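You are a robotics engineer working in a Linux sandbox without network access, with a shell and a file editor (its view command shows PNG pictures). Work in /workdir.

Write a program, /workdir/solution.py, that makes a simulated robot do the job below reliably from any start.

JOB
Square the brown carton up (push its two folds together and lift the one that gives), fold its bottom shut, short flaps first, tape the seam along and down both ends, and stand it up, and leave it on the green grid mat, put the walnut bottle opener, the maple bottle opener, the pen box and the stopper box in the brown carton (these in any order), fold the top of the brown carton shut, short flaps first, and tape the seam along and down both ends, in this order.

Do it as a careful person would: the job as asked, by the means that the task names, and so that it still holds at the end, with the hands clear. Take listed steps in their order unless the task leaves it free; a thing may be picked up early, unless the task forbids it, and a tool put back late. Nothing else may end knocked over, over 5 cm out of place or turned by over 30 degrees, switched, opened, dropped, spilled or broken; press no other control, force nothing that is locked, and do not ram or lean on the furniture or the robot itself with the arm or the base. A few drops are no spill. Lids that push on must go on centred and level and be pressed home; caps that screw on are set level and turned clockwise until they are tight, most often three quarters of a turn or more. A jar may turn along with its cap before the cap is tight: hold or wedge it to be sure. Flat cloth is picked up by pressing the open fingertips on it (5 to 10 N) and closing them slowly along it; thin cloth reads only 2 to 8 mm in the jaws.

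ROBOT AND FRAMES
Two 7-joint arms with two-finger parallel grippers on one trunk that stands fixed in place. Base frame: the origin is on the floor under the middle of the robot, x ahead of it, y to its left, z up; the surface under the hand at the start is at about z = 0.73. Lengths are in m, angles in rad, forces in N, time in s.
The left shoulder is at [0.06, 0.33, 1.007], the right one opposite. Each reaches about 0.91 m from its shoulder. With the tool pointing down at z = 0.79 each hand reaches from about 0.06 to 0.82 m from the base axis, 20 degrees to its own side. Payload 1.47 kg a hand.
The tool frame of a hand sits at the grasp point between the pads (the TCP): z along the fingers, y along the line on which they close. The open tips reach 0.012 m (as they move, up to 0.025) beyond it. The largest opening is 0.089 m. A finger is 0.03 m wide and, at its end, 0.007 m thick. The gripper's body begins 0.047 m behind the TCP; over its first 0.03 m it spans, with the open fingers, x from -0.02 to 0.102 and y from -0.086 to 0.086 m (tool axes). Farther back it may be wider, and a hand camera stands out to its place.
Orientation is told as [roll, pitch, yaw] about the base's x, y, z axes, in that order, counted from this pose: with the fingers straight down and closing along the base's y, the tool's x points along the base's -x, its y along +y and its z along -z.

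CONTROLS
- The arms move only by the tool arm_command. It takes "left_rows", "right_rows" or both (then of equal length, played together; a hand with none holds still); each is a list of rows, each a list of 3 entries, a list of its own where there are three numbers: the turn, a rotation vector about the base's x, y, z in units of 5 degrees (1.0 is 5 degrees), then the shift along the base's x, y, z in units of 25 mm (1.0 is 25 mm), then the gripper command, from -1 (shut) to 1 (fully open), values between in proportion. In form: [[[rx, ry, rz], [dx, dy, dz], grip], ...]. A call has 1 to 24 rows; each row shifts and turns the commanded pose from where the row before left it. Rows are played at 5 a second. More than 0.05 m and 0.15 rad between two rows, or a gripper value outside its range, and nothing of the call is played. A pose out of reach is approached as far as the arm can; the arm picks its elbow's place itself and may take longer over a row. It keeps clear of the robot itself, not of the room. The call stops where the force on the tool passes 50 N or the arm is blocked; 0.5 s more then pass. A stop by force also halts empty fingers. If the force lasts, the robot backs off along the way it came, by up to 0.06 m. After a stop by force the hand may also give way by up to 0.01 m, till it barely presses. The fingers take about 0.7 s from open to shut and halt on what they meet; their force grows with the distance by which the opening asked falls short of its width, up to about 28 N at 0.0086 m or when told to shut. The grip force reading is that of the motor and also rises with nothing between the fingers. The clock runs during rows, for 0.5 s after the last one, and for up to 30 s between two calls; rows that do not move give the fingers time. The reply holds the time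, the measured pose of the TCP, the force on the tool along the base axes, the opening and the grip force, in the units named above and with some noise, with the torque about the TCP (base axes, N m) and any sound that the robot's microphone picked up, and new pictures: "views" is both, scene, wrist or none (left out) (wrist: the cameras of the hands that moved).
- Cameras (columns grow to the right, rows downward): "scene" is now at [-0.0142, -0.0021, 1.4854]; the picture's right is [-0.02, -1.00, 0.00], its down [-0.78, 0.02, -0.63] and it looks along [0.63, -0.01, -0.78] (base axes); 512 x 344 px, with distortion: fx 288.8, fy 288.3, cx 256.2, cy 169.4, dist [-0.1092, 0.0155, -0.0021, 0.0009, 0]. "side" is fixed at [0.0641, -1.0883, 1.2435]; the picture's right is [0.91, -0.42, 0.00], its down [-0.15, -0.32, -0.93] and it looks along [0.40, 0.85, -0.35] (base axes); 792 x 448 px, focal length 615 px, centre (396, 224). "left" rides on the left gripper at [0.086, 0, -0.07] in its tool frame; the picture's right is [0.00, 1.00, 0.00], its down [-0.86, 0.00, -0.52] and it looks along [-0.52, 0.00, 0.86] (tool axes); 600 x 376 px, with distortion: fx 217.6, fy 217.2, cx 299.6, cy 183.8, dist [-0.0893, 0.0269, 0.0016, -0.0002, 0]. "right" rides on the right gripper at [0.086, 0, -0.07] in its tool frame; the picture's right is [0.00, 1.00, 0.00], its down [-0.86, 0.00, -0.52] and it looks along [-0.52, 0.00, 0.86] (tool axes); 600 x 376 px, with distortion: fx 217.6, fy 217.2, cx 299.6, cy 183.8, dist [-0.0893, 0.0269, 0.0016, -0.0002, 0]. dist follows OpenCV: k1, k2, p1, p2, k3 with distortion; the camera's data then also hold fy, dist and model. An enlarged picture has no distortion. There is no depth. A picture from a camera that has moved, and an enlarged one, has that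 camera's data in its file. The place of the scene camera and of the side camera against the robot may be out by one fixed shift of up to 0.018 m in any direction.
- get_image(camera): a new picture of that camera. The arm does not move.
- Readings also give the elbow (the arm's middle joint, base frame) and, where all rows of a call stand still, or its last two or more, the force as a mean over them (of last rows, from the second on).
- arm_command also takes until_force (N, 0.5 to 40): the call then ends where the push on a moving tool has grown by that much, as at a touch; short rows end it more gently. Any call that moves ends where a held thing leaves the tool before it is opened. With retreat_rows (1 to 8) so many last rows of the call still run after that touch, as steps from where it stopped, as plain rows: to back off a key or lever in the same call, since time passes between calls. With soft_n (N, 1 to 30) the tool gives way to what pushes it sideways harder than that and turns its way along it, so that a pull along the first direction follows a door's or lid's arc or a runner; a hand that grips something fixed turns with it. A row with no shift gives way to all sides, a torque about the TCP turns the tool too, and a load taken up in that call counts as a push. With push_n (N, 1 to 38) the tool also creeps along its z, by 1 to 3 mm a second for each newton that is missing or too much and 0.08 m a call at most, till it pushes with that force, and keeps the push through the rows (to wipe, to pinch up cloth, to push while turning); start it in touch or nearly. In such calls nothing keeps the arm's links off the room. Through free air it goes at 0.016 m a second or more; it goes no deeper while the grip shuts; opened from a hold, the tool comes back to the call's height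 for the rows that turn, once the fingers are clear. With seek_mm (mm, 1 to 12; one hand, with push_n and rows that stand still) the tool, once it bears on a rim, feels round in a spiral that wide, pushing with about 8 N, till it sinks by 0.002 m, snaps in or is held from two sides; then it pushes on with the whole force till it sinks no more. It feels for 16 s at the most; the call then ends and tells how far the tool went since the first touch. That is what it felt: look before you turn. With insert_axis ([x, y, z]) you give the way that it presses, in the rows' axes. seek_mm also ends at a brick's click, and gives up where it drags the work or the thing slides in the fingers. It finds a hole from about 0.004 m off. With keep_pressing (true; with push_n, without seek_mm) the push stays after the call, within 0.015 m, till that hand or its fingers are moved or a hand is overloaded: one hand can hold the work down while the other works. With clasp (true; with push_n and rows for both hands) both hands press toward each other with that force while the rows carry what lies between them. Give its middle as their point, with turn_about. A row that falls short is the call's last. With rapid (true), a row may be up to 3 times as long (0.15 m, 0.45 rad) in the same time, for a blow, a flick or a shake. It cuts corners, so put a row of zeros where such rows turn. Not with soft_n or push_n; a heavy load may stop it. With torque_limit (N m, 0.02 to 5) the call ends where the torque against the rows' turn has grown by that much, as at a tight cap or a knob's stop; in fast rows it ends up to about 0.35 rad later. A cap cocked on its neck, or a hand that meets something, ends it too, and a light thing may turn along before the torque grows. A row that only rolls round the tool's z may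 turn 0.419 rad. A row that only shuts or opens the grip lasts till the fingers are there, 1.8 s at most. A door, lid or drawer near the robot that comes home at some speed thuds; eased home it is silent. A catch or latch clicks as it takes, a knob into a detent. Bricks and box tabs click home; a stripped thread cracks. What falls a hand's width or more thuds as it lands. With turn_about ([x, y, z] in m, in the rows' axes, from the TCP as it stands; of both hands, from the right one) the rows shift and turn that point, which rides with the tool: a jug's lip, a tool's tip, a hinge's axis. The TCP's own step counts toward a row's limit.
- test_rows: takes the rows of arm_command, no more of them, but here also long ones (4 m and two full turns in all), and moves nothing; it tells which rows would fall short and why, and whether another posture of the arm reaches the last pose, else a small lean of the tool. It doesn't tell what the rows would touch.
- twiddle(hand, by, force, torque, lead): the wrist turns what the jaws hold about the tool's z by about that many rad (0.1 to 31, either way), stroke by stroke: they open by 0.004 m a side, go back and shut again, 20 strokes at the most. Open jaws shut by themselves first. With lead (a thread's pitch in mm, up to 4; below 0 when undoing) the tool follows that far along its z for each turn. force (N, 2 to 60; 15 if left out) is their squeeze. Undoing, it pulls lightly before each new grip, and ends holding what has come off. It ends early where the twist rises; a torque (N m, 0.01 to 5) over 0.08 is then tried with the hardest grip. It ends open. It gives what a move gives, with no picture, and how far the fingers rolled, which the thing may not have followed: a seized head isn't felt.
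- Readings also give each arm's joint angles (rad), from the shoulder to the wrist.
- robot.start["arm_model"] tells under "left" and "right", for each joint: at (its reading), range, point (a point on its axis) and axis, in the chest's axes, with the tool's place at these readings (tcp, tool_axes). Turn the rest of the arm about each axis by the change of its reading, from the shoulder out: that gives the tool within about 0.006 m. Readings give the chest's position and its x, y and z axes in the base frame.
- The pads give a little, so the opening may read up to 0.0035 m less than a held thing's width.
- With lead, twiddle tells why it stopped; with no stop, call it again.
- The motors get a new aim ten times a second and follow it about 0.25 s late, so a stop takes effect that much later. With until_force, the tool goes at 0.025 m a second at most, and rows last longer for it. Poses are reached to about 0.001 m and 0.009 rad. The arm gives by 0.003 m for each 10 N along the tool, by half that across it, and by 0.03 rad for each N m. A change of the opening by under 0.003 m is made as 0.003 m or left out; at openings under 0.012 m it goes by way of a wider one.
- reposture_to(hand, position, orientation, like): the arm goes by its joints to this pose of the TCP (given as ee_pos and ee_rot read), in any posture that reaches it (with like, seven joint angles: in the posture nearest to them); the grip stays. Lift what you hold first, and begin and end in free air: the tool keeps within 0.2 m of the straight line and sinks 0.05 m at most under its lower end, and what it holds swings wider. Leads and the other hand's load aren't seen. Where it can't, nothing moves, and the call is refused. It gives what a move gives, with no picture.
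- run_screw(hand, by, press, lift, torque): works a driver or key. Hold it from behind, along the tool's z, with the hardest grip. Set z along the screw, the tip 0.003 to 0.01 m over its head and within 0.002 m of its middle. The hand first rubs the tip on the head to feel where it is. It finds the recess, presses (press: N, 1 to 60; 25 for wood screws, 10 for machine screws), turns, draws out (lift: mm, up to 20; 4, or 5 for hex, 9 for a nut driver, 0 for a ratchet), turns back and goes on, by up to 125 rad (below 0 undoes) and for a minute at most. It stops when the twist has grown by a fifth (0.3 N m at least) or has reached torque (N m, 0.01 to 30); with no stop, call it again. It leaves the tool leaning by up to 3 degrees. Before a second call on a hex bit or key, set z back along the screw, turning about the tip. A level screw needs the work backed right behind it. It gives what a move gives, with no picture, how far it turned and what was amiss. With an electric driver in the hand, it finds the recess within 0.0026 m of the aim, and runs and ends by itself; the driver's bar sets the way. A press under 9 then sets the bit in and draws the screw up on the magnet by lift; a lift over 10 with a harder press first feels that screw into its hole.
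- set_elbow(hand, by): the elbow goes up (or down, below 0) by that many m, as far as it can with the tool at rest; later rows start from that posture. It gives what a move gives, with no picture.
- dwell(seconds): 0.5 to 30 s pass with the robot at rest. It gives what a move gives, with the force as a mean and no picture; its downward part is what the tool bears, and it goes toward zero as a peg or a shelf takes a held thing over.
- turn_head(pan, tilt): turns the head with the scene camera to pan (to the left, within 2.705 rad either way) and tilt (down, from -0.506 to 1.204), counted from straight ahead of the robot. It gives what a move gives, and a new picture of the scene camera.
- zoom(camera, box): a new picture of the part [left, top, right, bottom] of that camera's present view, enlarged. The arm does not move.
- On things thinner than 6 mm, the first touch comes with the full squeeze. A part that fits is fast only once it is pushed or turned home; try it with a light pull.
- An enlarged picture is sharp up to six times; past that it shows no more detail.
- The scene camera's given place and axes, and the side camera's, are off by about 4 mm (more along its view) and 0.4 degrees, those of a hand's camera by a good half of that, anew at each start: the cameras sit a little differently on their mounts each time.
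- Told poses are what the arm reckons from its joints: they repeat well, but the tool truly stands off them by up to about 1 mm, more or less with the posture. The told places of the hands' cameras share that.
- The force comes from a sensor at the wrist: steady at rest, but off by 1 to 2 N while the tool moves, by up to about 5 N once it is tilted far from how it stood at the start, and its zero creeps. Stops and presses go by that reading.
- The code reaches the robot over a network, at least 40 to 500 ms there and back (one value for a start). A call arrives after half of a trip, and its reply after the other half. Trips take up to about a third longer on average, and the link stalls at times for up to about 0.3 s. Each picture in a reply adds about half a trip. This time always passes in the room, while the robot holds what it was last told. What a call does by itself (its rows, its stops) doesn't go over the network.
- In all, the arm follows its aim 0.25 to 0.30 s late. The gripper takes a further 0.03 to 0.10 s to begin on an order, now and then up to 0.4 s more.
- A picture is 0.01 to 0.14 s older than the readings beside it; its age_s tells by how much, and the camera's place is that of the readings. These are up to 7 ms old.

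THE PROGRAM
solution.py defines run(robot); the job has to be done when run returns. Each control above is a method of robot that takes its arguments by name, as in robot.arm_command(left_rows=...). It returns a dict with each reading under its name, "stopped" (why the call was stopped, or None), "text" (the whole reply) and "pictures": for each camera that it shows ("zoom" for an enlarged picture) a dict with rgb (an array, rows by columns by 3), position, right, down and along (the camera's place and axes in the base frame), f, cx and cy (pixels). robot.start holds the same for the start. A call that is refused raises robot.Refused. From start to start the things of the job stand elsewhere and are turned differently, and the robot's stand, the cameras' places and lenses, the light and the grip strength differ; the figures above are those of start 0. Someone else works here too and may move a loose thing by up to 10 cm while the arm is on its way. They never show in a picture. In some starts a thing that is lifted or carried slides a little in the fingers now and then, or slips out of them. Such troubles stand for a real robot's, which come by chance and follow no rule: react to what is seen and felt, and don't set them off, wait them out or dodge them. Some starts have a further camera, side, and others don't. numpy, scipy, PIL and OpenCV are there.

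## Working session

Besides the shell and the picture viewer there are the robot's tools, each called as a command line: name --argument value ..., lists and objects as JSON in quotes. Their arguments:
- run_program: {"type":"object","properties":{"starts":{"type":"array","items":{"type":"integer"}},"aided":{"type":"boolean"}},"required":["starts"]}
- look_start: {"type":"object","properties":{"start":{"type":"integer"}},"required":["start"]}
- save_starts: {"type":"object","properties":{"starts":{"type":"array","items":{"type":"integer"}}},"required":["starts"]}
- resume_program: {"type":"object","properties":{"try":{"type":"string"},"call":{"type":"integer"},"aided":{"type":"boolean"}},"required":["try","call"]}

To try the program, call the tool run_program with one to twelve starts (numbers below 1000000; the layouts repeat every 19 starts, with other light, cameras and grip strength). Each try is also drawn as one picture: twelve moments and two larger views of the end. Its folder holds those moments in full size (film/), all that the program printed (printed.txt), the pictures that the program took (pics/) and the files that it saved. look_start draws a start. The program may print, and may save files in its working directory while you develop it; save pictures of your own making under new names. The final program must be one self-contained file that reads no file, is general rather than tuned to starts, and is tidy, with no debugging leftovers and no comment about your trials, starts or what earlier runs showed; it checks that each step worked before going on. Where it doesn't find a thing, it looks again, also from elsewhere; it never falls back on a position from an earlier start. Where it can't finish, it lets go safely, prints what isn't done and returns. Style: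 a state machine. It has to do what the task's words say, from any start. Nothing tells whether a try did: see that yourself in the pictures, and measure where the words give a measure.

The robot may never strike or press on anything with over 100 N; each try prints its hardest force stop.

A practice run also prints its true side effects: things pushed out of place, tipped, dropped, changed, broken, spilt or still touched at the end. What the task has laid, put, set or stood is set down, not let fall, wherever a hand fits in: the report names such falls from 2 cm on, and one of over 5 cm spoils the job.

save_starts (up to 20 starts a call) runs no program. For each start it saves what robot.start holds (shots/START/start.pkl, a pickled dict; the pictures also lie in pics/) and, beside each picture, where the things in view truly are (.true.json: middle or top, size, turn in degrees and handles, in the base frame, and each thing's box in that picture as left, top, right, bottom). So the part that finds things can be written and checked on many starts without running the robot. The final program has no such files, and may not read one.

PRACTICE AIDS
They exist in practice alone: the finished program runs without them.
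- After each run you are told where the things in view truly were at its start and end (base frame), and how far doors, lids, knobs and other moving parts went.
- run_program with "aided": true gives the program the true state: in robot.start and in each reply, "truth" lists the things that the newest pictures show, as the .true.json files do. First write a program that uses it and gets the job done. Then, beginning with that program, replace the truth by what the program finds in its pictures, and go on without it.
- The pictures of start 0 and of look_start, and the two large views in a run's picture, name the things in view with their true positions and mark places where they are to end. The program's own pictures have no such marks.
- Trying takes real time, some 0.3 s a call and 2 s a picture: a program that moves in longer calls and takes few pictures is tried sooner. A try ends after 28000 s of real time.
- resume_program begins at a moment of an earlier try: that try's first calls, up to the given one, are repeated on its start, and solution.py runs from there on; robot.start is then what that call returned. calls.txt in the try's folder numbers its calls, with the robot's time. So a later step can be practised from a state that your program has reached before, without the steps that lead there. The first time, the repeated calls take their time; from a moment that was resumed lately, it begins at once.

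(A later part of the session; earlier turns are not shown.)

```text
0:survey 11:find_things 16:make_room 24:make_room 25:square 44:upend 53:overfold 62:short_flaps 71:long_flaps 79:shut 84:take_gun 92:lift_gun 97:first_end 115:seam 121:last_end 126:down_end 132:leave_seam 137:put_gun 147:check_tape 155:turn_over 171:seek_good 178:pick 185:stow 197:pick 204:fetch 210:pick !! pick: the left hand did not get hold of the stopper box
217:review_goods 217:review_carton 222:seek_good 229:pick 236:stow 249:pick 256:stow 268:pick 275:stow 288:short_flaps 297:long_flaps 305:shut 310:take_gun 318:lift_gun 323:first_end 342:seam 351:last_end 356:down_end 362:leave_seam 367:put_gun 377:check_tape 385:finish !! The job is done.
real 928

start 155: the program ran to its end; ended at 921 s after 383 calls; force stops 0; side effects: none; picture: runs/079_start155/film.png
truly, at the start (base frame, m): brown carton middle [0.53, -0.025, 0.732], turned -68.0 degrees; green grid mat top [0.538, -0.11, 0.73], turned -90.0 degrees; walnut bottle opener middle [0.499, 0.157, 0.741], turned -81.0 degrees; brown carton inside top [0.491, -0.041, 0.808], turned -68.0 degrees; maple bottle opener middle [0.472, 0.258, 0.741], turned -93.0 degrees; pen box middle [0.603, 0.205, 0.743], turned -180.0 degrees; stopper box middle [0.685, 0.183, 0.749], turned -121.0 degrees; brown carton back bottom flap middle [0.506, -0.196, 0.741], turned to 0.0 degrees (shut 90.0, open 0.0); brown carton front bottom flap middle [0.45, -0.057, 0.732], turned to 0.0 degrees (shut 90.0, open 0.0); brown carton left bottom flap middle [0.441, -0.023, 0.738], turned to 0.0 degrees (shut 90.0, open 0.0); brown carton right bottom flap middle [0.522, -0.228, 0.734], turned to -0.0 degrees (shut 90.0, open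 0.0); brown carton back wall middle [0.586, -0.164, 0.741], turned to 178.0 degrees (shut 90.0, open 0.0); brown carton left wall middle [0.517, 0.007, 0.738], turned to 2.0 degrees (shut 90.0, open 0.0); brown carton right wall middle [0.599, -0.197, 0.734], turned to 2.0 degrees (shut 90.0, open 0.0); brown carton back top flap middle [0.666, -0.132, 0.741], turned to 0.0 degrees (shut 90.0, open 0.0); brown carton left top flap middle [0.594, 0.038, 0.738], turned to 0.0 degrees (shut 90.0, open 0.0)
truly, at the end (base frame, m): brown carton middle [0.615, -0.132, 0.78], turned -77.0 degrees; green grid mat top [0.538, -0.11, 0.73], turned -90.0 degrees; walnut bottle opener middle [0.538, -0.188, 0.77], turned -160.0 degrees; brown carton inside top [0.54, -0.149, 0.738], turned -77.0 degrees; maple bottle opener middle [0.54, -0.191, 0.748], turned -157.0 degrees; pen box middle [0.533, -0.176, 0.794], turned -159.0 degrees; stopper box middle [0.564, -0.091, 0.756], turned 109.0 degrees
truly, parts that move: brown carton back bottom flap turns from 90 (shut) to 0 (open) degrees: 0 at the start, -14.6 to 90.3 on the way, 90 at the end; brown carton front bottom flap turns from 90 (shut) to 0 (open) degrees: 0 at the start, 0 to 90.3 on the way, 90 at the end; brown carton left bottom flap turns from 90 (shut) to 0 (open) degrees: 0 at the start, -0.5 to 91.1 on the way, 89.7 at the end; brown carton right bottom flap turns from 90 (shut) to 0 (open) degrees: -0 at the start, -0.3 to 91.3 on the way, 89.7 at the end; brown carton back wall turns from 90 (shut) to 0 (open) degrees: 178 at the start, 46.1 to 178 on the way, 90.2 at the end; brown carton left wall turns from 90 (shut) to 0 (open) degrees: 2 at the start, 2 to 133.9 on the way, 89.8 at the end;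 brown carton right wall turns from 90 (shut) to 0 (open) degrees: 2 at the start, 2 to 133.9 on the way, 89.8 at the end; brown carton back top flap turns from 90 (shut) to 0 (open) degrees: 0 at the start, -2.2 to 90.3 on the way, 90.2 at the end
0:survey 11:find_things 16:make_room 25:make_room 26:square 45:upend 54:overfold 62:short_flaps 71:long_flaps 79:shut 84:take_gun 92:lift_gun 97:first_end 119:seam 125:last_end 130:down_end 136:leave_seam 141:put_gun 151:check_tape 159:turn_over 175:seek_good 182:pick !! pick: the left hand did not get hold of the maple bottle opener
189:review_goods 189:review_carton 194:seek_good 201:pick 208:stow 220:pick 227:stow 240:pick 247:stow 263:pick 270:stow 283:short_flaps 292:long_flaps 300:shut 305:take_gun 313:lift_gun 320:first_end 340:seam 348:last_end 353:down_end 358:leave_seam 363:put_gun 373:check_tape 381:finish !! The job is done.
real 998

start 156: the program ran to its end; ended at 880 s after 358 calls; force stops 0; side effects: none; picture: runs/079_start156/film.png
truly, at the start (base frame, m): brown carton middle [0.538, 0.015, 0.732], turned -90.0 degrees; green grid mat top [0.538, -0.06, 0.73], turned -90.0 degrees; walnut bottle opener middle [0.473, 0.205, 0.741], turned -90.0 degrees; brown carton inside top [0.496, 0.015, 0.808], turned -90.0 degrees; maple bottle opener middle [0.433, 0.366, 0.741], turned -88.0 degrees; pen box middle [0.603, 0.255, 0.743], turned -180.0 degrees; stopper box middle [0.693, 0.27, 0.749], turned -122.0 degrees; brown carton front bottom flap middle [0.452, 0.015, 0.732], turned to 0.0 degrees (shut 90.0, open 0.0); brown carton back bottom flap middle [0.452, -0.135, 0.741], turned to 0.0 degrees (shut 90.0, open 0.0); brown carton left bottom flap middle [0.456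, 0.05, 0.738], turned to 0.0 degrees (shut 90.0, open 0.0); brown carton left wall middle [0.538, 0.05, 0.738], turned to 2.0 degrees (shut 90.0, open 0.0); brown carton back wall middle [0.538, -0.135, 0.741], turned to 178.0 degrees (shut 90.0, open 0.0); brown carton left top flap middle [0.62, 0.05, 0.738], turned to 0.0 degrees (shut 90.0, open 0.0); brown carton front top flap middle [0.624, 0.015, 0.732], turned to 0.0 degrees (shut 90.0, open 0.0); brown carton back top flap middle [0.624, -0.135, 0.741], turned to 0.0 degrees (shut 90.0, open 0.0)
truly, at the end (base frame, m): brown carton middle [0.621, -0.08, 0.78], turned -77.0 degrees; green grid mat top [0.538, -0.06, 0.73], turned -90.0 degrees; walnut bottle opener middle [0.545, -0.139, 0.77], turned -160.0 degrees; brown carton inside top [0.546, -0.098, 0.738], turned -77.0 degrees; maple bottle opener middle [0.544, -0.14, 0.748], turned -159.0 degrees; pen box middle [0.539, -0.126, 0.794], turned -161.0 degrees; stopper box middle [0.568, -0.038, 0.756], turned 110.0 degrees
truly, parts that move: brown carton front bottom flap turns from 90 (shut) to 0 (open) degrees: 0 at the start, 0 to 90.3 on the way, 90 at the end; brown carton back bottom flap turns from 90 (shut) to 0 (open) degrees: 0 at the start, -13.1 to 90.3 on the way, 90 at the end; brown carton left bottom flap turns from 90 (shut) to 0 (open) degrees: 0 at the start, -0.2 to 90.7 on the way, 89.7 at the end; brown carton left wall turns from 90 (shut) to 0 (open) degrees: 2 at the start, 2 to 133.9 on the way, 89.7 at the end; brown carton back wall turns from 90 (shut) to 0 (open) degrees: 178 at the start, 46.1 to 178 on the way, 90.3 at the end; brown carton left top flap turns from 90 (shut) to 0 (open) degrees: 0 at the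 start, -1.2 to 90.4 on the way, 89.9 at the end; brown carton front top flap turns from 90 (shut) to 0 (open) degrees: 0 at the start, -1.5 to 90.3 on the way, 90.2 at the end; brown carton back top flap turns from 90 (shut) to 0 (open) degrees: 0 at the start, -1.8 to 90.3 on the way, 90.2 at the end
0:survey 12:find_things 17:make_room 18:square 37:upend 47:overfold 56:short_flaps 65:long_flaps 73:shut 77:take_gun 85:lift_gun 90:first_end 112:seam 120:last_end 125:down_end 131:leave_seam 137:put_gun 147:check_tape 155:turn_over 171:seek_good 178:pick 185:stow 197:pick 204:stow 217:pick 224:stow 238:pick 245:stow 258:short_flaps 267:long_flaps 275:shut 279:take_gun 287:lift_gun 292:first_end 313:seam 323:last_end 327:down_end 332:leave_seam 338:put_gun 348:check_tape 356:finish !! The job is done.
real 947

start 157: the program ran to its end; ended at 816 s after 356 calls; force stops 0; side effects: none; picture: runs/079_start157/film.png
truly, at the start (base frame, m): brown carton middle [0.538, -0.135, 0.732], turned -90.0 degrees; green grid mat top [0.538, -0.21, 0.73], turned -90.0 degrees; walnut bottle opener middle [0.45, 0.056, 0.741], turned 98.0 degrees; brown carton inside top [0.496, -0.135, 0.808], turned -90.0 degrees; maple bottle opener middle [0.453, 0.193, 0.741], turned -171.0 degrees; pen box middle [0.637, 0.089, 0.743], turned -74.0 degrees; stopper box middle [0.71, 0.175, 0.749], turned 7.0 degrees; brown carton back wall middle [0.538, -0.285, 0.741], turned to 178.0 degrees (shut 90.0, open 0.0); brown carton back bottom flap middle [0.452, -0.285, 0.741], turned to 0.0 degrees (shut 90.0, open 0.0); brown carton right wall middle [0.538, -0.32, 0.734], turned to 2.0 degrees (shut 90.0, open 0.0); brown carton left wall middle [0.538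, -0.1, 0.738], turned to 2.0 degrees (shut 90.0, open 0.0); brown carton back top flap middle [0.624, -0.285, 0.741], turned to 0.0 degrees (shut 90.0, open 0.0); brown carton front bottom flap middle [0.452, -0.135, 0.732], turned to 0.0 degrees (shut 90.0, open 0.0); brown carton right bottom flap middle [0.456, -0.32, 0.734], turned to -0.0 degrees (shut 90.0, open 0.0); brown carton left bottom flap middle [0.456, -0.1, 0.738], turned to 0.0 degrees (shut 90.0, open 0.0); brown carton front top flap middle [0.624, -0.135, 0.732], turned to 0.0 degrees (shut 90.0, open 0.0)
truly, at the end (base frame, m): brown carton middle [0.614, -0.131, 0.78], turned -75.0 degrees; green grid mat top [0.538, -0.21, 0.73], turned -90.0 degrees; walnut bottle opener middle [0.537, -0.185, 0.77], turned 17.0 degrees; brown carton inside top [0.54, -0.15, 0.738], turned -75.0 degrees; maple bottle opener middle [0.539, -0.192, 0.748], turned -157.0 degrees; pen box middle [0.53, -0.171, 0.793], turned -158.0 degrees; stopper box middle [0.559, -0.093, 0.756], turned -68.0 degrees; red tape gun middle [0.56, -0.522, 0.759], turned 5.0 degrees; catcher bottom middle [0.588, 0.627, 0.762], turned -90.0 degrees
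truly, parts that move: brown carton back wall turns from 90 (shut) to 0 (open) degrees: 178 at the start, 45.8 to 178 on the way, 90.2 at the end; brown carton back bottom flap turns from 90 (shut) to 0 (open) degrees: 0 at the start, -13.5 to 90.3 on the way, 90 at the end; brown carton right wall turns from 90 (shut) to 0 (open) degrees: 2 at the start, 2 to 134.2 on the way, 89.8 at the end; brown carton left wall turns from 90 (shut) to 0 (open) degrees: 2 at the start, 2 to 134.2 on the way, 89.8 at the end; brown carton back top flap turns from 90 (shut) to 0 (open) degrees: 0 at the start, -2 to 90.3 on the way, 90.2 at the end; brown carton front bottom flap turns from 90 (shut) to 0 (open) degrees: 0 at the start, 0 to 90.3 on the way, 90 at the end; brown carton right bottom flap turns from 90 (shut) to 0 (open) degrees: -0 at the start, -0.3 to 91.2 on the way, 89.7 at the end; brown carton left bottom flap turns from 90 (shut) to 0 (open) degrees: 0 at the start, -0.6 to 91.4 on the way, 89.7 at the end
0:survey 13:find_things 18:make_room 19:square 38:upend 48:overfold 56:short_flaps 65:long_flaps 73:shut 78:take_gun 86:lift_gun 91:first_end 112:seam 119:last_end 124:down_end 131:leave_seam 136:put_gun 146:check_tape 154:turn_over 170:seek_good 177:pick 184:stow 196:pick 203:stow 216:pick 223:stow 235:pick 242:stow 255:short_flaps 264:long_flaps 272:shut 277:take_gun 285:lift_gun 290:first_end 310:seam 320:last_end 325:down_end 331:leave_seam 336:put_gun 346:check_tape 354:finish !! The job is done.
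real 878

start 158: the program ran to its end; ended at 926 s after 413 calls; force stops 0; side effects: none; picture: runs/079_start158/film.png
truly, at the start (base frame, m): brown carton middle [0.548, -0.13, 0.732], turned -67.0 degrees; green grid mat top [0.538, -0.21, 0.73], turned -90.0 degrees; walnut bottle opener middle [0.474, 0.089, 0.741], turned -154.0 degrees; brown carton inside top [0.509, -0.147, 0.808], turned -67.0 degrees; maple bottle opener middle [0.463, 0.24, 0.741], turned 170.0 degrees; pen box middle [0.575, 0.112, 0.743], turned -167.0 degrees; stopper box middle [0.829, 0.031, 0.749], turned -12.0 degrees; brown carton left bottom flap middle [0.458, -0.13, 0.738], turned to 0.0 degrees (shut 90.0, open 0.0); brown carton front bottom flap middle [0.468, -0.164, 0.732], turned to 0.0 degrees (shut 90.0, open 0.0); brown carton left wall middle [0.534, -0.098, 0.738], turned to 2.0 degrees (shut 90.0, open 0.0); brown carton back bottom flap middle [0.526, -0.302, 0.741], turned to 0.0 degrees (shut 90.0, open 0.0); brown carton back wall middle [0.606, -0.268, 0.741], turned to 178.0 degrees (shut 90.0, open 0.0); brown carton right bottom flap middle [0.544, -0.333, 0.734], turned to -0.0 degrees (shut 90.0, open 0.0); brown carton left top flap middle [0.61, -0.066, 0.738], turned to 0.0 degrees (shut 90.0, open 0.0); brown carton front top flap middle [0.628, -0.097, 0.732], turned to 0.0 degrees (shut 90.0, open 0.0); brown carton back top flap middle [0.686, -0.235, 0.741], turned to 0.0 degrees (shut 90.0, open 0.0)
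truly, at the end (base frame, m): brown carton middle [0.614, -0.134, 0.78], turned -77.0 degrees; green grid mat top [0.538, -0.21, 0.73], turned -90.0 degrees; walnut bottle opener middle [0.538, -0.193, 0.77], turned -160.0 degrees; brown carton inside top [0.54, -0.151, 0.738], turned -77.0 degrees; maple bottle opener middle [0.538, -0.194, 0.748], turned -158.0 degrees; pen box middle [0.531, -0.179, 0.794], turned -161.0 degrees; stopper box middle [0.563, -0.093, 0.756], turned -71.0 degrees; red tape gun middle [0.536, -0.479, 0.759], turned -3.0 degrees; catcher bottom middle [0.588, 0.627, 0.762], turned -90.0 degrees; notched catcher side middle [0.588, 0.675, 0.766], turned -90.0 degrees
truly, parts that move: brown carton left bottom flap turns from 90 (shut) to 0 (open) degrees: 0 at the start, 0 to 91.5 on the way, 89.7 at the end; brown carton front bottom flap turns from 90 (shut) to 0 (open) degrees: 0 at the start, 0 to 90.3 on the way, 90 at the end; brown carton left wall turns from 90 (shut) to 0 (open) degrees: 2 at the start, 2 to 135 on the way, 89.8 at the end; brown carton back bottom flap turns from 90 (shut) to 0 (open) degrees: 0 at the start, -13.1 to 90.3 on the way, 90 at the end; brown carton back wall turns from 90 (shut) to 0 (open) degrees: 178 at the start, 45 to 178 on the way, 90.2 at the end; brown carton right bottom flap turns from 90 (shut) to 0 (open) degrees: -0 at the start, -0 to 91.8 on the way, 89.7 at the end; brown carton left top flap turns from 90 (shut) to 0 (open) degrees: 0 at the start, -1.4 to 90.1 on the way, 89.9 at the end; brown carton front top flap turns from 90 (shut) to 0 (open) degrees: 0 at the start, -1.5 to 90.3 on the way, 90.2 at the end
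0:survey 11:find_things 16:make_room 17:square 36:upend 45:overfold 53:short_flaps 62:long_flaps 70:shut 75:take_gun 83:lift_gun 88:first_end 105:seam 111:last_end 116:down_end 123:leave_seam 128:put_gun 138:check_tape 146:turn_over 162:seek_good 169:pick 176:stow 188:pick 195:fetch 202:pick 209:stow 222:pick 229:stow 241:pick !! pick: the left hand did not get hold of the pen box
248:review_goods 248:review_carton 253:seek_good 260:pick 267:stow 280:short_flaps 289:long_flaps 297:shut 302:take_gun 310:lift_gun 315:first_end 333:seam 342:last_end 347:down_end 354:leave_seam !! leave_seam: the tape gun slipped out of the right hand
359:leave_seam 360:review_gun 368:take_gun 378:topple_gun 380:review_gun 385:take_gun 394:put_gun 403:check_tape 411:finish !! The job is done.
real 1007

start 159: the program ran to its end; ended at 885 s after 361 calls; force stops 0; side effects: none; picture: runs/079_start159/film.png
truly, at the start (base frame, m): brown carton middle [0.656, -0.108, 0.732], turned -74.0 degrees; green grid mat top [0.638, -0.11, 0.73], turned -90.0 degrees; walnut bottle opener middle [0.553, 0.14, 0.741], turned -100.0 degrees; brown carton inside top [0.616, -0.119, 0.808], turned -74.0 degrees; maple bottle opener middle [0.493, 0.262, 0.741], turned -4.0 degrees; pen box middle [0.696, 0.325, 0.743], turned -122.0 degrees; stopper box middle [0.732, 0.174, 0.749], turned -133.0 degrees; brown carton left bottom flap middle [0.567, -0.097, 0.738], turned to 0.0 degrees (shut 90.0, open 0.0); brown carton front bottom flap middle [0.573, -0.132, 0.732], turned to 0.0 degrees (shut 90.0, open 0.0); brown carton left wall middle [0.646, -0.074, 0.738], turned to 2.0 degrees (shut 90.0, open 0.0); brown carton back bottom flap middle [0.615, -0.276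, 0.741], turned to 0.0 degrees (shut 90.0, open 0.0); brown carton right bottom flap middle [0.629, -0.308, 0.734], turned to -0.0 degrees (shut 90.0, open 0.0); brown carton back wall middle [0.698, -0.251, 0.741], turned to 178.0 degrees (shut 90.0, open 0.0); brown carton left top flap middle [0.726, -0.051, 0.738], turned to 0.0 degrees (shut 90.0, open 0.0); brown carton front top flap middle [0.739, -0.083, 0.732], turned to 0.0 degrees (shut 90.0, open 0.0); catcher bottom middle [0.688, 0.727, 0.762], turned -90.0 degrees
truly, at the end (base frame, m): brown carton middle [0.662, -0.134, 0.78], turned -76.0 degrees; green grid mat top [0.638, -0.11, 0.73], turned -90.0 degrees; walnut bottle opener middle [0.587, -0.188, 0.77], turned -159.0 degrees; brown carton inside top [0.587, -0.152, 0.738], turned -76.0 degrees; maple bottle opener middle [0.587, -0.192, 0.748], turned 23.0 degrees; pen box middle [0.577, -0.173, 0.793], turned -159.0 degrees; stopper box middle [0.604, -0.095, 0.756], turned -68.0 degrees
truly, parts that move: brown carton left bottom flap turns from 90 (shut) to 0 (open) degrees: 0 at the start, -0.5 to 91.3 on the way, 89.7 at the end; brown carton front bottom flap turns from 90 (shut) to 0 (open) degrees: 0 at the start, 0 to 90.3 on the way, 90 at the end; brown carton left wall turns from 90 (shut) to 0 (open) degrees: 2 at the start, 2 to 135 on the way, 89.9 at the end; brown carton back bottom flap turns from 90 (shut) to 0 (open) degrees: 0 at the start, -13.7 to 90.3 on the way, 90 at the end; brown carton right bottom flap turns from 90 (shut) to 0 (open) degrees: -0 at the start, -0.3 to 91.7 on the way, 89.7 at the end; brown carton back wall turns from 90 (shut) to 0 (open) degrees: 178 at the start, 45 to 178 on the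 way, 90.1 at the end; brown carton left top flap turns from 90 (shut) to 0 (open) degrees: 0 at the start, -1.4 to 90.8 on the way, 89.9 at the end; brown carton front top flap turns from 90 (shut) to 0 (open) degrees: 0 at the start, -1.6 to 90.3 on the way, 90.2 at the end
0:survey 12:find_things 17:make_room 27:make_room 28:square 47:upend 56:overfold 65:short_flaps 74:long_flaps 82:shut 87:take_gun 95:lift_gun 102:first_end 119:seam 127:last_end 132:down_end 137:leave_seam 142:put_gun 152:check_tape 160:turn_over 176:seek_good 183:pick 190:stow 202:pick 209:stow 222:pick 229:stow 241:pick 248:stow 261:short_flaps 270:long_flaps 278:shut 283:take_gun 291:lift_gun 298:first_end 316:seam 324:last_end 329:down_end 336:leave_seam 341:put_gun 351:check_tape 359:finish !! The job is done.
real 978

start 160: the program ran to its end; ended at 781 s after 353 calls; force stops 0; side effects: none; picture: runs/079_start160/film.png
truly, at the start (base frame, m): brown carton middle [0.506, -0.077, 0.732], turned -78.0 degrees; green grid mat top [0.588, -0.16, 0.73], turned -90.0 degrees; walnut bottle opener middle [0.638, 0.102, 0.741], turned -171.0 degrees; brown carton inside top [0.465, -0.086, 0.808], turned -78.0 degrees; maple bottle opener middle [0.474, 0.156, 0.741], turned -179.0 degrees; pen box middle [0.723, 0.275, 0.743], turned -102.0 degrees; stopper box middle [0.577, 0.287, 0.749], turned -58.0 degrees; brown carton back top flap middle [0.623, -0.205, 0.741], turned to 0.0 degrees (shut 90.0, open 0.0); brown carton back wall middle [0.538, -0.223, 0.741], turned to 178.0 degrees (shut 90.0, open 0.0); brown carton right top flap middle [0.626, -0.24, 0.734], turned to -0.0 degrees (shut 90.0, open 0.0); brown carton right wall middle [0.546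, -0.258, 0.734], turned to 2.0 degrees (shut 90.0, open 0.0); brown carton back bottom flap middle [0.454, -0.242, 0.741], turned to 0.0 degrees (shut 90.0, open 0.0); brown carton right bottom flap middle [0.465, -0.276, 0.734], turned to -0.0 degrees (shut 90.0, open 0.0); brown carton front top flap middle [0.59, -0.058, 0.732], turned to 0.0 degrees (shut 90.0, open 0.0); red tape gun middle [0.659, -0.416, 0.759], turned 8.0 degrees; brown carton left top flap middle [0.579, -0.025, 0.738], turned to 0.0 degrees (shut 90.0, open 0.0)
truly, at the end (base frame, m): brown carton middle [0.614, -0.132, 0.78], turned -76.0 degrees; green grid mat top [0.588, -0.16, 0.73], turned -90.0 degrees; walnut bottle opener middle [0.541, -0.192, 0.77], turned -158.0 degrees; brown carton inside top [0.54, -0.15, 0.738], turned -76.0 degrees; maple bottle opener middle [0.539, -0.193, 0.748], turned -158.0 degrees; pen box middle [0.533, -0.179, 0.794], turned -160.0 degrees; stopper box middle [0.56, -0.094, 0.756], turned -69.0 degrees
truly, parts that move: brown carton back top flap turns from 90 (shut) to 0 (open) degrees: 0 at the start, -2.4 to 90.3 on the way, 90.2 at the end; brown carton back wall turns from 90 (shut) to 0 (open) degrees: 178 at the start, 46 to 178 on the way, 90.2 at the end; brown carton right top flap turns from 90 (shut) to 0 (open) degrees: -0 at the start, -0 to 90.8 on the way, 89.9 at the end; brown carton right wall turns from 90 (shut) to 0 (open) degrees: 2 at the start, 2 to 134 on the way, 89.8 at the end; brown carton back bottom flap turns from 90 (shut) to 0 (open) degrees: 0 at the start, -13.4 to 90.3 on the way, 90 at the end; brown carton right bottom flap turns from 90 (shut) to 0 (open) degrees: -0 at the start, -0.3 to 91 on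 the way, 89.7 at the end; brown carton front top flap turns from 90 (shut) to 0 (open) degrees: 0 at the start, -1.5 to 90.3 on the way, 90.2 at the end; brown carton left top flap turns from 90 (shut) to 0 (open) degrees: 0 at the start, -1.4 to 90.6 on the way, 89.9 at the end
0:survey 13:find_things 18:make_room 19:square 38:upend 48:overfold 56:short_flaps 65:long_flaps 73:shut 78:take_gun 86:lift_gun 91:first_end 110:seam 116:last_end 121:down_end 127:leave_seam 132:put_gun 142:check_tape 150:turn_over 166:seek_good 173:pick 180:stow 192:pick 199:stow 212:pick 219:stow 233:pick 240:stow 253:short_flaps 262:long_flaps 270:shut 275:take_gun 283:lift_gun 288:first_end 308:seam 316:last_end 321:down_end 328:leave_seam 333:put_gun 343:check_tape 351:finish !! The job is done.
real 890

start 161: the program ran to its end; ended at 823 s after 358 calls; force stops 0; side effects: none; picture: runs/079_start161/film.png
truly, at the start (base frame, m): brown carton middle [0.545, -0.201, 0.732], turned -94.0 degrees; green grid mat top [0.538, -0.26, 0.73], turned -90.0 degrees; walnut bottle opener middle [0.472, 0.018, 0.741], turned -94.0 degrees; brown carton inside top [0.503, -0.198, 0.808], turned -94.0 degrees; maple bottle opener middle [0.509, 0.13, 0.741], turned -18.0 degrees; pen box middle [0.616, 0.041, 0.743], turned 180.0 degrees; stopper box middle [0.7, 0.08, 0.749], turned -99.0 degrees; brown carton back wall middle [0.534, -0.351, 0.741], turned to 178.0 degrees (shut 90.0, open 0.0); brown carton back bottom flap middle [0.448, -0.344, 0.741], turned to 0.0 degrees (shut 90.0, open 0.0); brown carton back top flap middle [0.62, -0.357, 0.741], turned to 0.0 degrees (shut 90.0, open 0.0); red tape gun middle [0.56, -0.559, 0.759], turned 0.0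 degrees; brown carton front bottom flap middle [0.459, -0.194, 0.732], turned to 0.0 degrees (shut 90.0, open 0.0); brown carton left bottom flap middle [0.466, -0.16, 0.738], turned to 0.0 degrees (shut 90.0, open 0.0); brown carton left wall middle [0.548, -0.166, 0.738], turned to 2.0 degrees (shut 90.0, open 0.0); brown carton front top flap middle [0.631, -0.208, 0.732], turned to 0.0 degrees (shut 90.0, open 0.0); brown carton left top flap middle [0.63, -0.173, 0.738], turned to 0.0 degrees (shut 90.0, open 0.0)
truly, at the end (base frame, m): brown carton middle [0.615, -0.163, 0.78], turned -77.0 degrees; green grid mat top [0.538, -0.26, 0.73], turned -90.0 degrees; walnut bottle opener middle [0.538, -0.218, 0.77], turned -160.0 degrees; brown carton inside top [0.54, -0.18, 0.738], turned -77.0 degrees; maple bottle opener middle [0.539, -0.222, 0.748], turned 23.0 degrees; pen box middle [0.531, -0.2, 0.793], turned -160.0 degrees; stopper box middle [0.559, -0.12, 0.756], turned 110.0 degrees; red tape gun middle [0.56, -0.559, 0.759], turned 0.0 degrees; catcher bottom middle [0.588, 0.577, 0.762], turned -90.0 degrees; notched catcher side middle [0.588, 0.625, 0.766], turned -90.0 degrees; notched catcher side middle [0.588, 0.673, 0.766], turned -90.0 degrees
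truly, parts that move: brown carton back wall turns from 90 (shut) to 0 (open) degrees: 178 at the start, 45 to 178 on the way, 90.2 at the end; brown carton back bottom flap turns from 90 (shut) to 0 (open) degrees: 0 at the start, -13.8 to 90.3 on the way, 90 at the end; brown carton back top flap turns from 90 (shut) to 0 (open) degrees: 0 at the start, -2.5 to 90.3 on the way, 90.2 at the end; brown carton front bottom flap turns from 90 (shut) to 0 (open) degrees: 0 at the start, 0 to 90.3 on the way, 90 at the end; brown carton left bottom flap turns from 90 (shut) to 0 (open) degrees: 0 at the start, -0.2 to 91.2 on the way, 89.7 at the end; brown carton left wall turns from 90 (shut) to 0 (open) degrees: 2 at the start, 2 to 135 on the way, 89.8 at the end; brown carton front top flap turns from 90 (shut) to 0 (open) degrees: 0 at the start, -1.5 to 90.3 on the way, 90.2 at the end; brown carton left top flap turns from 90 (shut) to 0 (open) degrees: 0 at the start, -1.4 to 90.8 on the way, 89.9 at the end
0:survey 11:find_things 16:make_room 25:make_room 26:square 45:upend 54:overfold 63:short_flaps 72:long_flaps 80:shut 85:take_gun 93:lift_gun 98:first_end 116:seam 124:last_end 129:down_end 135:leave_seam 140:put_gun 150:check_tape 158:turn_over 174:seek_good 181:pick 188:stow 200:pick 207:stow 220:pick 227:stow 239:pick 246:stow 259:short_flaps 268:long_flaps 276:shut 281:take_gun 289:lift_gun 294:first_end 314:seam 322:last_end 327:down_end 333:leave_seam 338:put_gun 348:check_tape 356:finish !! The job is done.
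real 884

start 162: the program ran to its end; ended at 937 s after 374 calls; force stops 0; side effects: none; picture: runs/079_start162/film.png
truly, at the start (base frame, m): brown carton middle [0.488, 0.015, 0.732], turned -90.0 degrees; green grid mat top [0.488, -0.06, 0.73], turned -90.0 degrees; walnut bottle opener middle [0.431, 0.193, 0.741], turned 74.0 degrees; brown carton inside top [0.446, 0.015, 0.808], turned -90.0 degrees; maple bottle opener middle [0.408, 0.33, 0.741], turned 25.0 degrees; pen box middle [0.553, 0.255, 0.743], turned -180.0 degrees; stopper box middle [0.658, 0.238, 0.749], turned -25.0 degrees; brown carton back bottom flap middle [0.402, -0.135, 0.741], turned to 0.0 degrees (shut 90.0, open 0.0); brown carton back wall middle [0.488, -0.135, 0.741], turned to 178.0 degrees (shut 90.0, open 0.0); brown carton right bottom flap middle [0.406, -0.17, 0.734], turned to -0.0 degrees (shut 90.0, open 0.0); brown carton right wall middle [0.488, -0.17, 0.734], turned to 2.0 degrees (shut 90.0, open 0.0); brown carton back top flap middle [0.574, -0.135, 0.741], turned to 0.0 degrees (shut 90.0, open 0.0); brown carton right top flap middle [0.57, -0.17, 0.734], turned to -0.0 degrees (shut 90.0, open 0.0); brown carton front bottom flap middle [0.402, 0.015, 0.732], turned to 0.0 degrees (shut 90.0, open 0.0); brown carton left bottom flap middle [0.406, 0.05, 0.738], turned to 0.0 degrees (shut 90.0, open 0.0); brown carton left wall middle [0.488, 0.05, 0.738], turned to 2.0 degrees (shut 90.0, open 0.0)
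truly, at the end (base frame, m): brown carton middle [0.593, -0.077, 0.78], turned -78.0 degrees; green grid mat top [0.488, -0.06, 0.73], turned -90.0 degrees; walnut bottle opener middle [0.517, -0.135, 0.77], turned 18.0 degrees; brown carton inside top [0.518, -0.094, 0.738], turned -78.0 degrees; maple bottle opener middle [0.517, -0.138, 0.748], turned 21.0 degrees; pen box middle [0.51, -0.119, 0.793], turned -160.0 degrees; stopper box middle [0.536, -0.042, 0.756], turned -71.0 degrees; red tape gun middle [0.51, -0.373, 0.759], turned 6.0 degrees
truly, parts that move: brown carton back bottom flap turns from 90 (shut) to 0 (open) degrees: 0 at the start, -13.8 to 90.3 on the way, 90 at the end; brown carton back wall turns from 90 (shut) to 0 (open) degrees: 178 at the start, 46.7 to 178 on the way, 90.3 at the end; brown carton right bottom flap turns from 90 (shut) to 0 (open) degrees: -0 at the start, -0 to 91.6 on the way, 89.7 at the end; brown carton right wall turns from 90 (shut) to 0 (open) degrees: 2 at the start, 2 to 133.3 on the way, 89.7 at the end; brown carton back top flap turns from 90 (shut) to 0 (open) degrees: 0 at the start, -2.2 to 90.3 on the way, 90.1 at the end; brown carton right top flap turns from 90 (shut) to 0 (open) degrees: -0 at the start, -0 to 91.6 on the way, 89.8 at the end; brown carton front bottom flap turns from 90 (shut) to 0 (open) degrees: 0 at the start, 0 to 90.3 on the way, 90 at the end; brown carton left bottom flap turns from 90 (shut) to 0 (open) degrees: 0 at the start, -0.6 to 92.1 on the way, 89.7 at the end
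0:survey 11:find_things 16:make_room 24:make_room 25:square 44:upend 54:overfold 63:short_flaps 72:long_flaps 80:shut 84:take_gun 92:lift_gun 97:first_end 118:seam 126:last_end 131:down_end 137:leave_seam 142:put_gun 152:check_tape 160:turn_over 176:seek_good 183:pick 190:stow 202:pick 209:stow 222:pick 229:stow 243:pick 250:stow 263:short_flaps 272:long_flaps 280:shut 284:take_gun 292:lift_gun 297:first_end 317:seam 327:last_end 331:down_end 336:leave_seam !! leave_seam: the tape gun slipped out of the right hand
341:leave_seam 342:review_gun 346:take_gun 355:put_gun 364:check_tape 372:finish !! The job is done.
real 1020

start 163: the program ran to its end; ended at 827 s after 370 calls; force stops 0; side effects: none; picture: runs/079_start163/film.png
truly, at the start (base frame, m): brown carton middle [0.538, 0.015, 0.732], turned -90.0 degrees; green grid mat top [0.538, -0.06, 0.73], turned -90.0 degrees; walnut bottle opener middle [0.473, 0.205, 0.741], turned -90.0 degrees; brown carton inside top [0.496, 0.015, 0.808], turned -90.0 degrees; maple bottle opener middle [0.619, 0.257, 0.741], turned -126.0 degrees; pen box middle [0.458, 0.369, 0.743], turned -96.0 degrees; stopper box middle [0.756, 0.285, 0.749], turned -48.0 degrees; brown carton back bottom flap middle [0.452, -0.135, 0.741], turned to 0.0 degrees (shut 90.0, open 0.0); brown carton right bottom flap middle [0.456, -0.17, 0.734], turned to -0.0 degrees (shut 90.0, open 0.0); brown carton back wall middle [0.538, -0.135, 0.741], turned to 178.0 degrees (shut 90.0, open 0.0); brown carton front bottom flap middle [0.452, 0.015, 0.732], turned to 0.0 degrees (shut 90.0, open 0.0); brown carton left bottom flap middle [0.456, 0.05, 0.738], turned to 0.0 degrees (shut 90.0, open 0.0);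 brown carton back top flap middle [0.624, -0.135, 0.741], turned to 0.0 degrees (shut 90.0, open 0.0); brown carton left wall middle [0.538, 0.05, 0.738], turned to 2.0 degrees (shut 90.0, open 0.0); brown carton front top flap middle [0.624, 0.015, 0.732], turned to 0.0 degrees (shut 90.0, open 0.0); brown carton left top flap middle [0.62, 0.05, 0.738], turned to 0.0 degrees (shut 90.0, open 0.0)
truly, at the end (base frame, m): brown carton middle [0.618, -0.08, 0.78], turned -76.0 degrees; green grid mat top [0.538, -0.06, 0.73], turned -90.0 degrees; walnut bottle opener middle [0.543, -0.142, 0.77], turned -160.0 degrees; brown carton inside top [0.544, -0.098, 0.738], turned -76.0 degrees; maple bottle opener middle [0.543, -0.141, 0.748], turned -157.0 degrees; pen box middle [0.536, -0.127, 0.794], turned -160.0 degrees; stopper box middle [0.565, -0.039, 0.756], turned 111.0 degrees
truly, parts that move: brown carton back bottom flap turns from 90 (shut) to 0 (open) degrees: 0 at the start, -13.1 to 90.3 on the way, 90 at the end; brown carton right bottom flap turns from 90 (shut) to 0 (open) degrees: -0 at the start, -0.6 to 91.5 on the way, 89.7 at the end; brown carton back wall turns from 90 (shut) to 0 (open) degrees: 178 at the start, 46.4 to 178 on the way, 90.2 at the end; brown carton front bottom flap turns from 90 (shut) to 0 (open) degrees: 0 at the start, 0 to 90.3 on the way, 90 at the end; brown carton left bottom flap turns from 90 (shut) to 0 (open) degrees: 0 at the start, -0.1 to 91 on the way, 89.7 at the end; brown carton back top flap turns from 90 (shut) to 0 (open) degrees: 0 at the start, -2.3 to 90.3 on the way, 90.2 at the end; brown carton left wall turns from 90 (shut) to 0 (open) degrees: 2 at the start, 2 to 133.6 on the way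, 89.8 at the end; brown carton front top flap turns from 90 (shut) to 0 (open) degrees: 0 at the start, -1.5 to 90.3 on the way, 90.2 at the end
0:survey 11:find_things 16:make_room 17:square 36:upend 46:overfold 55:short_flaps 64:long_flaps 72:shut 77:take_gun 85:lift_gun 90:first_end 109:seam 115:last_end 120:down_end 127:leave_seam 133:put_gun 143:check_tape 151:turn_over 167:seek_good 174:pick 181:stow 193:pick 200:stow 213:pick 220:stow 232:pick 239:stow !! stow: the pen box slipped out of the left hand
241:review_goods 241:review_carton 246:seek_good 253:pick 260:stow 273:short_flaps 282:long_flaps 290:shut 294:take_gun 302:lift_gun 307:first_end 326:seam 334:last_end 339:down_end 345:leave_seam 350:put_gun 360:check_tape 368:finish !! The job is done.
real 898
```

```bash
cd /workdir && D=runs/079_start153 W=330 tools/lg seek_good | tools/st | sed -n 1,110p
```

```text
== seek_good
166 to_hub:1693 t378 L[0.52 0.181 1.02] F[0.5 -0.7 0.1] w60 
 see standing carton scene 1 q97 n247 [90, 0, -1, 1, 1] err [-0.2 0.7] 0.2 sh90
168 look_in:1697 t381 L[0.544 -0.12 0.985] F[0.7 -0.8 0.9] w89 
170 go_on:1734 t383 L[0.52 0.181 1.02] F[0.2 -0.9 -0.1] w89 
171 seek_good:1728 t386 L[0.361 0.52 1.12] F[0.2 -0.2 0.2] w89 
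 see maple bottle opener scene 1 q89 n60 [] err [-2.1 0.4] -0.5 sh90
== pick
173 pick:1631 t391 L[0.44 0.193 0.961] F[0.0 0.4 0.2] w89 
174 pick:1632 t392 L[0.476 0.174 0.869] F[0.3 0.4 0.2] w70 
 see maple bottle opener left 1 q100 n66 [] err [ 0.4 -0.6] -0.3 sh90
176 pick:1640 t394 L[0.489 0.196 0.815] F[0.1 0.4 0.4] w70 
177 pick:1641 t396 L[0.501 0.219 0.76] F[0.0 0.6 0.3] w70 
178 pick:1642 t398 L[0.501 0.219 0.761] F[0.0 0.4 0.3] w47 
179 pick:1646 t400 L[0.471 0.204 0.88] F[0.2 0.6 -0.2] w0 [map in [-34, 32, 138]] stopped in row 6 (left hand): the held thing left the tool
!! pick: the maple bottle opener slipped out of the left hand
== review_goods
== review_carton
181 back_off:935 t402 L[0.471 0.204 0.881] F[0.0 0.4 0.2] w20 R[0.36 -0.56 1.12] F[0.1 0.1 0.1] w80 [map at [512, 214, 741] y139 t0]
182 back_off:939 t404 L[0.463 0.189 1.04] F[0.0 0.3 -0.2] w20 
183 back_off:940 t408 L[0.36 0.521 1.12] F[0.4 -0.1 0.2] w20 
184 back_off:940 t408 R[0.36 -0.56 1.12] F[0.1 0.2 -0.2] w80 
 see standing carton scene 1 q97/73/49/56 n247 [90, 0, -1, 1, 1] err [-0.3 0.7] 0.2 sh90
== seek_good
186 to_hub:1693 t412 L[0.52 0.181 1.02] F[0.3 -0.6 0.3] w20 
 see standing carton scene 1 q97 n247 [90, 0, -1, 1, 1] err [-0.3 0.8] 0.2 sh90
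188 look_in:1697 t415 L[0.543 -0.12 0.985] F[0.3 -0.7 0.0] w89 
 patch 0
190 go_on:1734 t417 L[0.52 0.181 1.02] F[0.8 -0.9 -0.2] w89 
191 seek_good:1728 t420 L[0.361 0.519 1.12] F[0.2 -0.2 0.3] w89 
 see maple bottle opener scene 1 q68 n28 [] err [-2.3 1. ] -0.2 sh90
== pick
193 pick:1631 t424 L[0.43 0.179 0.961] F[0.2 0.1 0.1] w89 
194 pick:1632 t426 L[0.462 0.161 0.869] F[-0.2 0.2 -0.1] w70 
 see maple bottle opener left 1 q95 n60 [] err [ 0.6 -0.3] 0.2 sh90
196 pick:1640 t428 L[0.482 0.179 0.815] F[0.3 0.2 0.1] w70 
197 pick:1641 t430 L[0.499 0.198 0.761] F[0.0 0.3 0.0] w70 
198 pick:1642 t432 L[0.499 0.199 0.761] F[0.1 0.2 0.1] w47 
199 pick:1646 t435 L[0.432 0.178 0.961] F[-0.2 0.4 -1.0] w47 [map in [10, 1, 26]]
== stow
200 to_hub:1693 t439 L[0.52 0.182 1.02] F[0.2 -0.6 -0.8] w47 
 see standing carton scene 1 q97 n247 [90, 0, -1, 1, 1] err [-0.2 0.9] 0.2 sh90
202 reaching_in:1707 t442 L[0.555 -0.168 0.985] F[0.2 -1.0 -0.9] w47 c[0.625, -0.13, 0.78] y-75.0 t90
203 reaching_in:1709 t450 L[0.542 -0.171 0.803] F[0.1 -0.4 -0.4] w47 c[0.62, -0.13, 0.78] y-74.0 t90
204 set_down:1666 t451 L[0.542 -0.171 0.802] F[0.2 -0.6 -0.6] w47 c[0.62, -0.13, 0.78] y-74.0 t90
205 set_down:1667 t455 L[0.542 -0.171 0.772] F[0.6 -0.3 0.0] w47 c[0.619, -0.13, 0.78] y-74.0 t90 stopped in row 13 (left hand): TOUCH; the 
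206 set_down:1672 t456 L[0.542 -0.171 0.772] F[1.2 -0.7 0.0] w56 c[0.617, -0.13, 0.78] y-74.0 t90 [map at [545, -191, 748] y20 t3]
207 stow:1751 t457 L[0.542 -0.166 0.782] F[0.0 -0.8 -0.1] w56 c[0.618, -0.13, 0.78] y-74.0 t90
208 reaching_in:1714 t461 L[0.554 -0.167 0.985] F[0.4 -0.7 0.1] w56 c[0.621, -0.13, 0.78] y-75.0 t90
209 look_in:1697 t462 L[0.542 -0.119 0.985] F[0.2 -0.7 -0.1] w89 
 patch 1189
211 go_on:1734 t464 L[0.519 0.181 1.02] F[0.4 -0.9 -0.5] w89 
== pick
212 pick:1631 t469 L[0.696 0.15 0.979] F[0.1 -0.3 0.1] w89 
213 pick:1632 t470 L[0.731 0.138 0.888] F[0.3 -0.1 -0.3] w66 
 see stopper box left 1 q92 n60 [] err [ 0.8 -0.7] -0.0 sh90
215 pick:1640 t472 L[0.738 0.134 0.829] F[0.0 -0.4 0.3] w66 
216 pick:1641 t475 L[0.746 0.132 0.774] F[0.0 0.0 0.9] w66 [sto at [821, 138, 749] y-111 t0] stopped in row 12 (left hand): TOUCH; the 
!! pick: a hand met something on its way
== review_goods
== review_carton
218 back_off:935 t477 L[0.745 0.132 0.774] F[-0.4 -0.2 0.5] w86 R[0.36 -0.56 1.12] F[-0.2 0.5 0.0] w89 
219 back_off:939 t480 L[0.739 0.134 1.013] F[0.2 -0.3 -0.3] w86 left hand out of reach, approached as far as the arm can: row 13 (row 13: the arm is stretched; short by 0.008 m and 0.0 rad)
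220 back_off:940 t483 L[0.359 0.52 1.12] F[0.2 -0.1 0.1] w86 
221 back_off:940 t484 R[0.36 -0.56 1.12] F[0.4 0.5 -0.1] w89 
 see standing carton scene 1 q99/76/49/54 n253 [90, -2, -1, -1, 1] err [-0.1 0.7] 0.2 sh90
== seek_good
223 to_hub:1693 t487 L[0.516 0.181 1.02] F[-0.3 -1.3 -0.4] w86 
 see standing carton scene 1 q98 n250 [90, -2, -1, -1, 1] err [-0.1 0.7] 0.2 sh90
225 look_in:1697 t490 L[0.54 -0.12 0.986] F[0.3 -0.9 0.0] w89 
 patch 0
227 go_on:1734 t492 L[0.518 0.182 1.021] F[0.4 -1.1 -0.3] w89 
228 seek_good:1728 t495 L[0.361 0.519 1.12] F[0.2 -0.2 0.2] w89 
 see stopper box scene 1 q99 n70 [] err [0.7 1.4] -0.1 sh90
== pick
!! pick: the stopper box is out of reach
== review_goods
== review_carton
231 back_off:935 t498 L[0.36 0.52 1.12] F[0.0 -0.2 0.4] w89 R[0.36 -0.56 1.12] F[0.0 -0.1 0.0] w89 
232 back_off:940 t499 L[0.36 0.52 1.12] F[0.1 -0.4 0.5] w89 
233 back_off:940 t499 R[0.36 -0.56 1.12] F[-0.1 0.3 -0.1] w89 
 see standing carton scene 1 q97/74/47/55 n243 [90, -2, -1, -1, 1] err [0. 0.7] 0.2 sh90
== seek_good
235 to_hub:1693 t503 L[0.517 0.182 1.02] F[0.4 -1.2 -0.3] w89 
 see standing carton scene 1 q96 n241 [90, -2, -1, -1, 1] err [-0. 0.6] 0.2 sh90
237 look_in:1697 t506 L[0.54 -0.118 0.985] F[0.3 -1.0 -0.3] w89 
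 patch 0
239 go_on:1734 t510 L[0.517 0.181 1.02] F[0.5 -0.7 -0.1] w89 
240 seek_good:1728 t511 L[0.36 0.52 1.12] F[0.0 -0.1 0.0] w89 
 see stopper box scene 1 q100 n72 [] err [0.5 1.5] -0.2 sh90
== pick
!! pick: the stopper box is out of reach
== review_goods
== review_carton
243 back_off:935 t513 L[0.36 0.52 1.12] F[0.4 -0.2 0.0] w89 R[0.36 -0.56 1.12] F[0.2 -0.1 -0.1] w89 
244 back_off:940 t514 L[0.36 0.52 1.12] F[0.3 -0.3 0.0] w89 
245 back_off:940 t515 R[0.36 -0.56 1.12] F[0.2 -0.2 0.3] w89 
 see standing carton scene 1 q97/74/46/54 n242 [90, -2, -1, -1, 1] err [-0. 0.6] 0.2 sh90
== seek_good
247 to_hub:1693 t518 L[0.517 0.181 1.02] F[0.4 -0.7 -0.1] w89 
 see standing carton scene 1 q97 n244 [90, -2, -1, -1, 1] err [-0.1 0.7] 0.2 sh90
249 look_in:1697 t522 L[0.54 -0.118 0.986] F[0.3 -1.2 -0.2] w89 
 patch 0
251 go_on:1734 t525 L[0.517 0.181 1.02] F[0.4 -0.9 0.1] w89 
252 seek_good:1728 t527 L[0.361 0.519 1.12] F[0.2 -0.3 0.3] w89 
 see stopper box scene 1 q99 n70 [] err [0.4 1.3] -0.6 sh90
== pick
!! pick: the stopper box is out of reach
== review_goods
== review_carton
```

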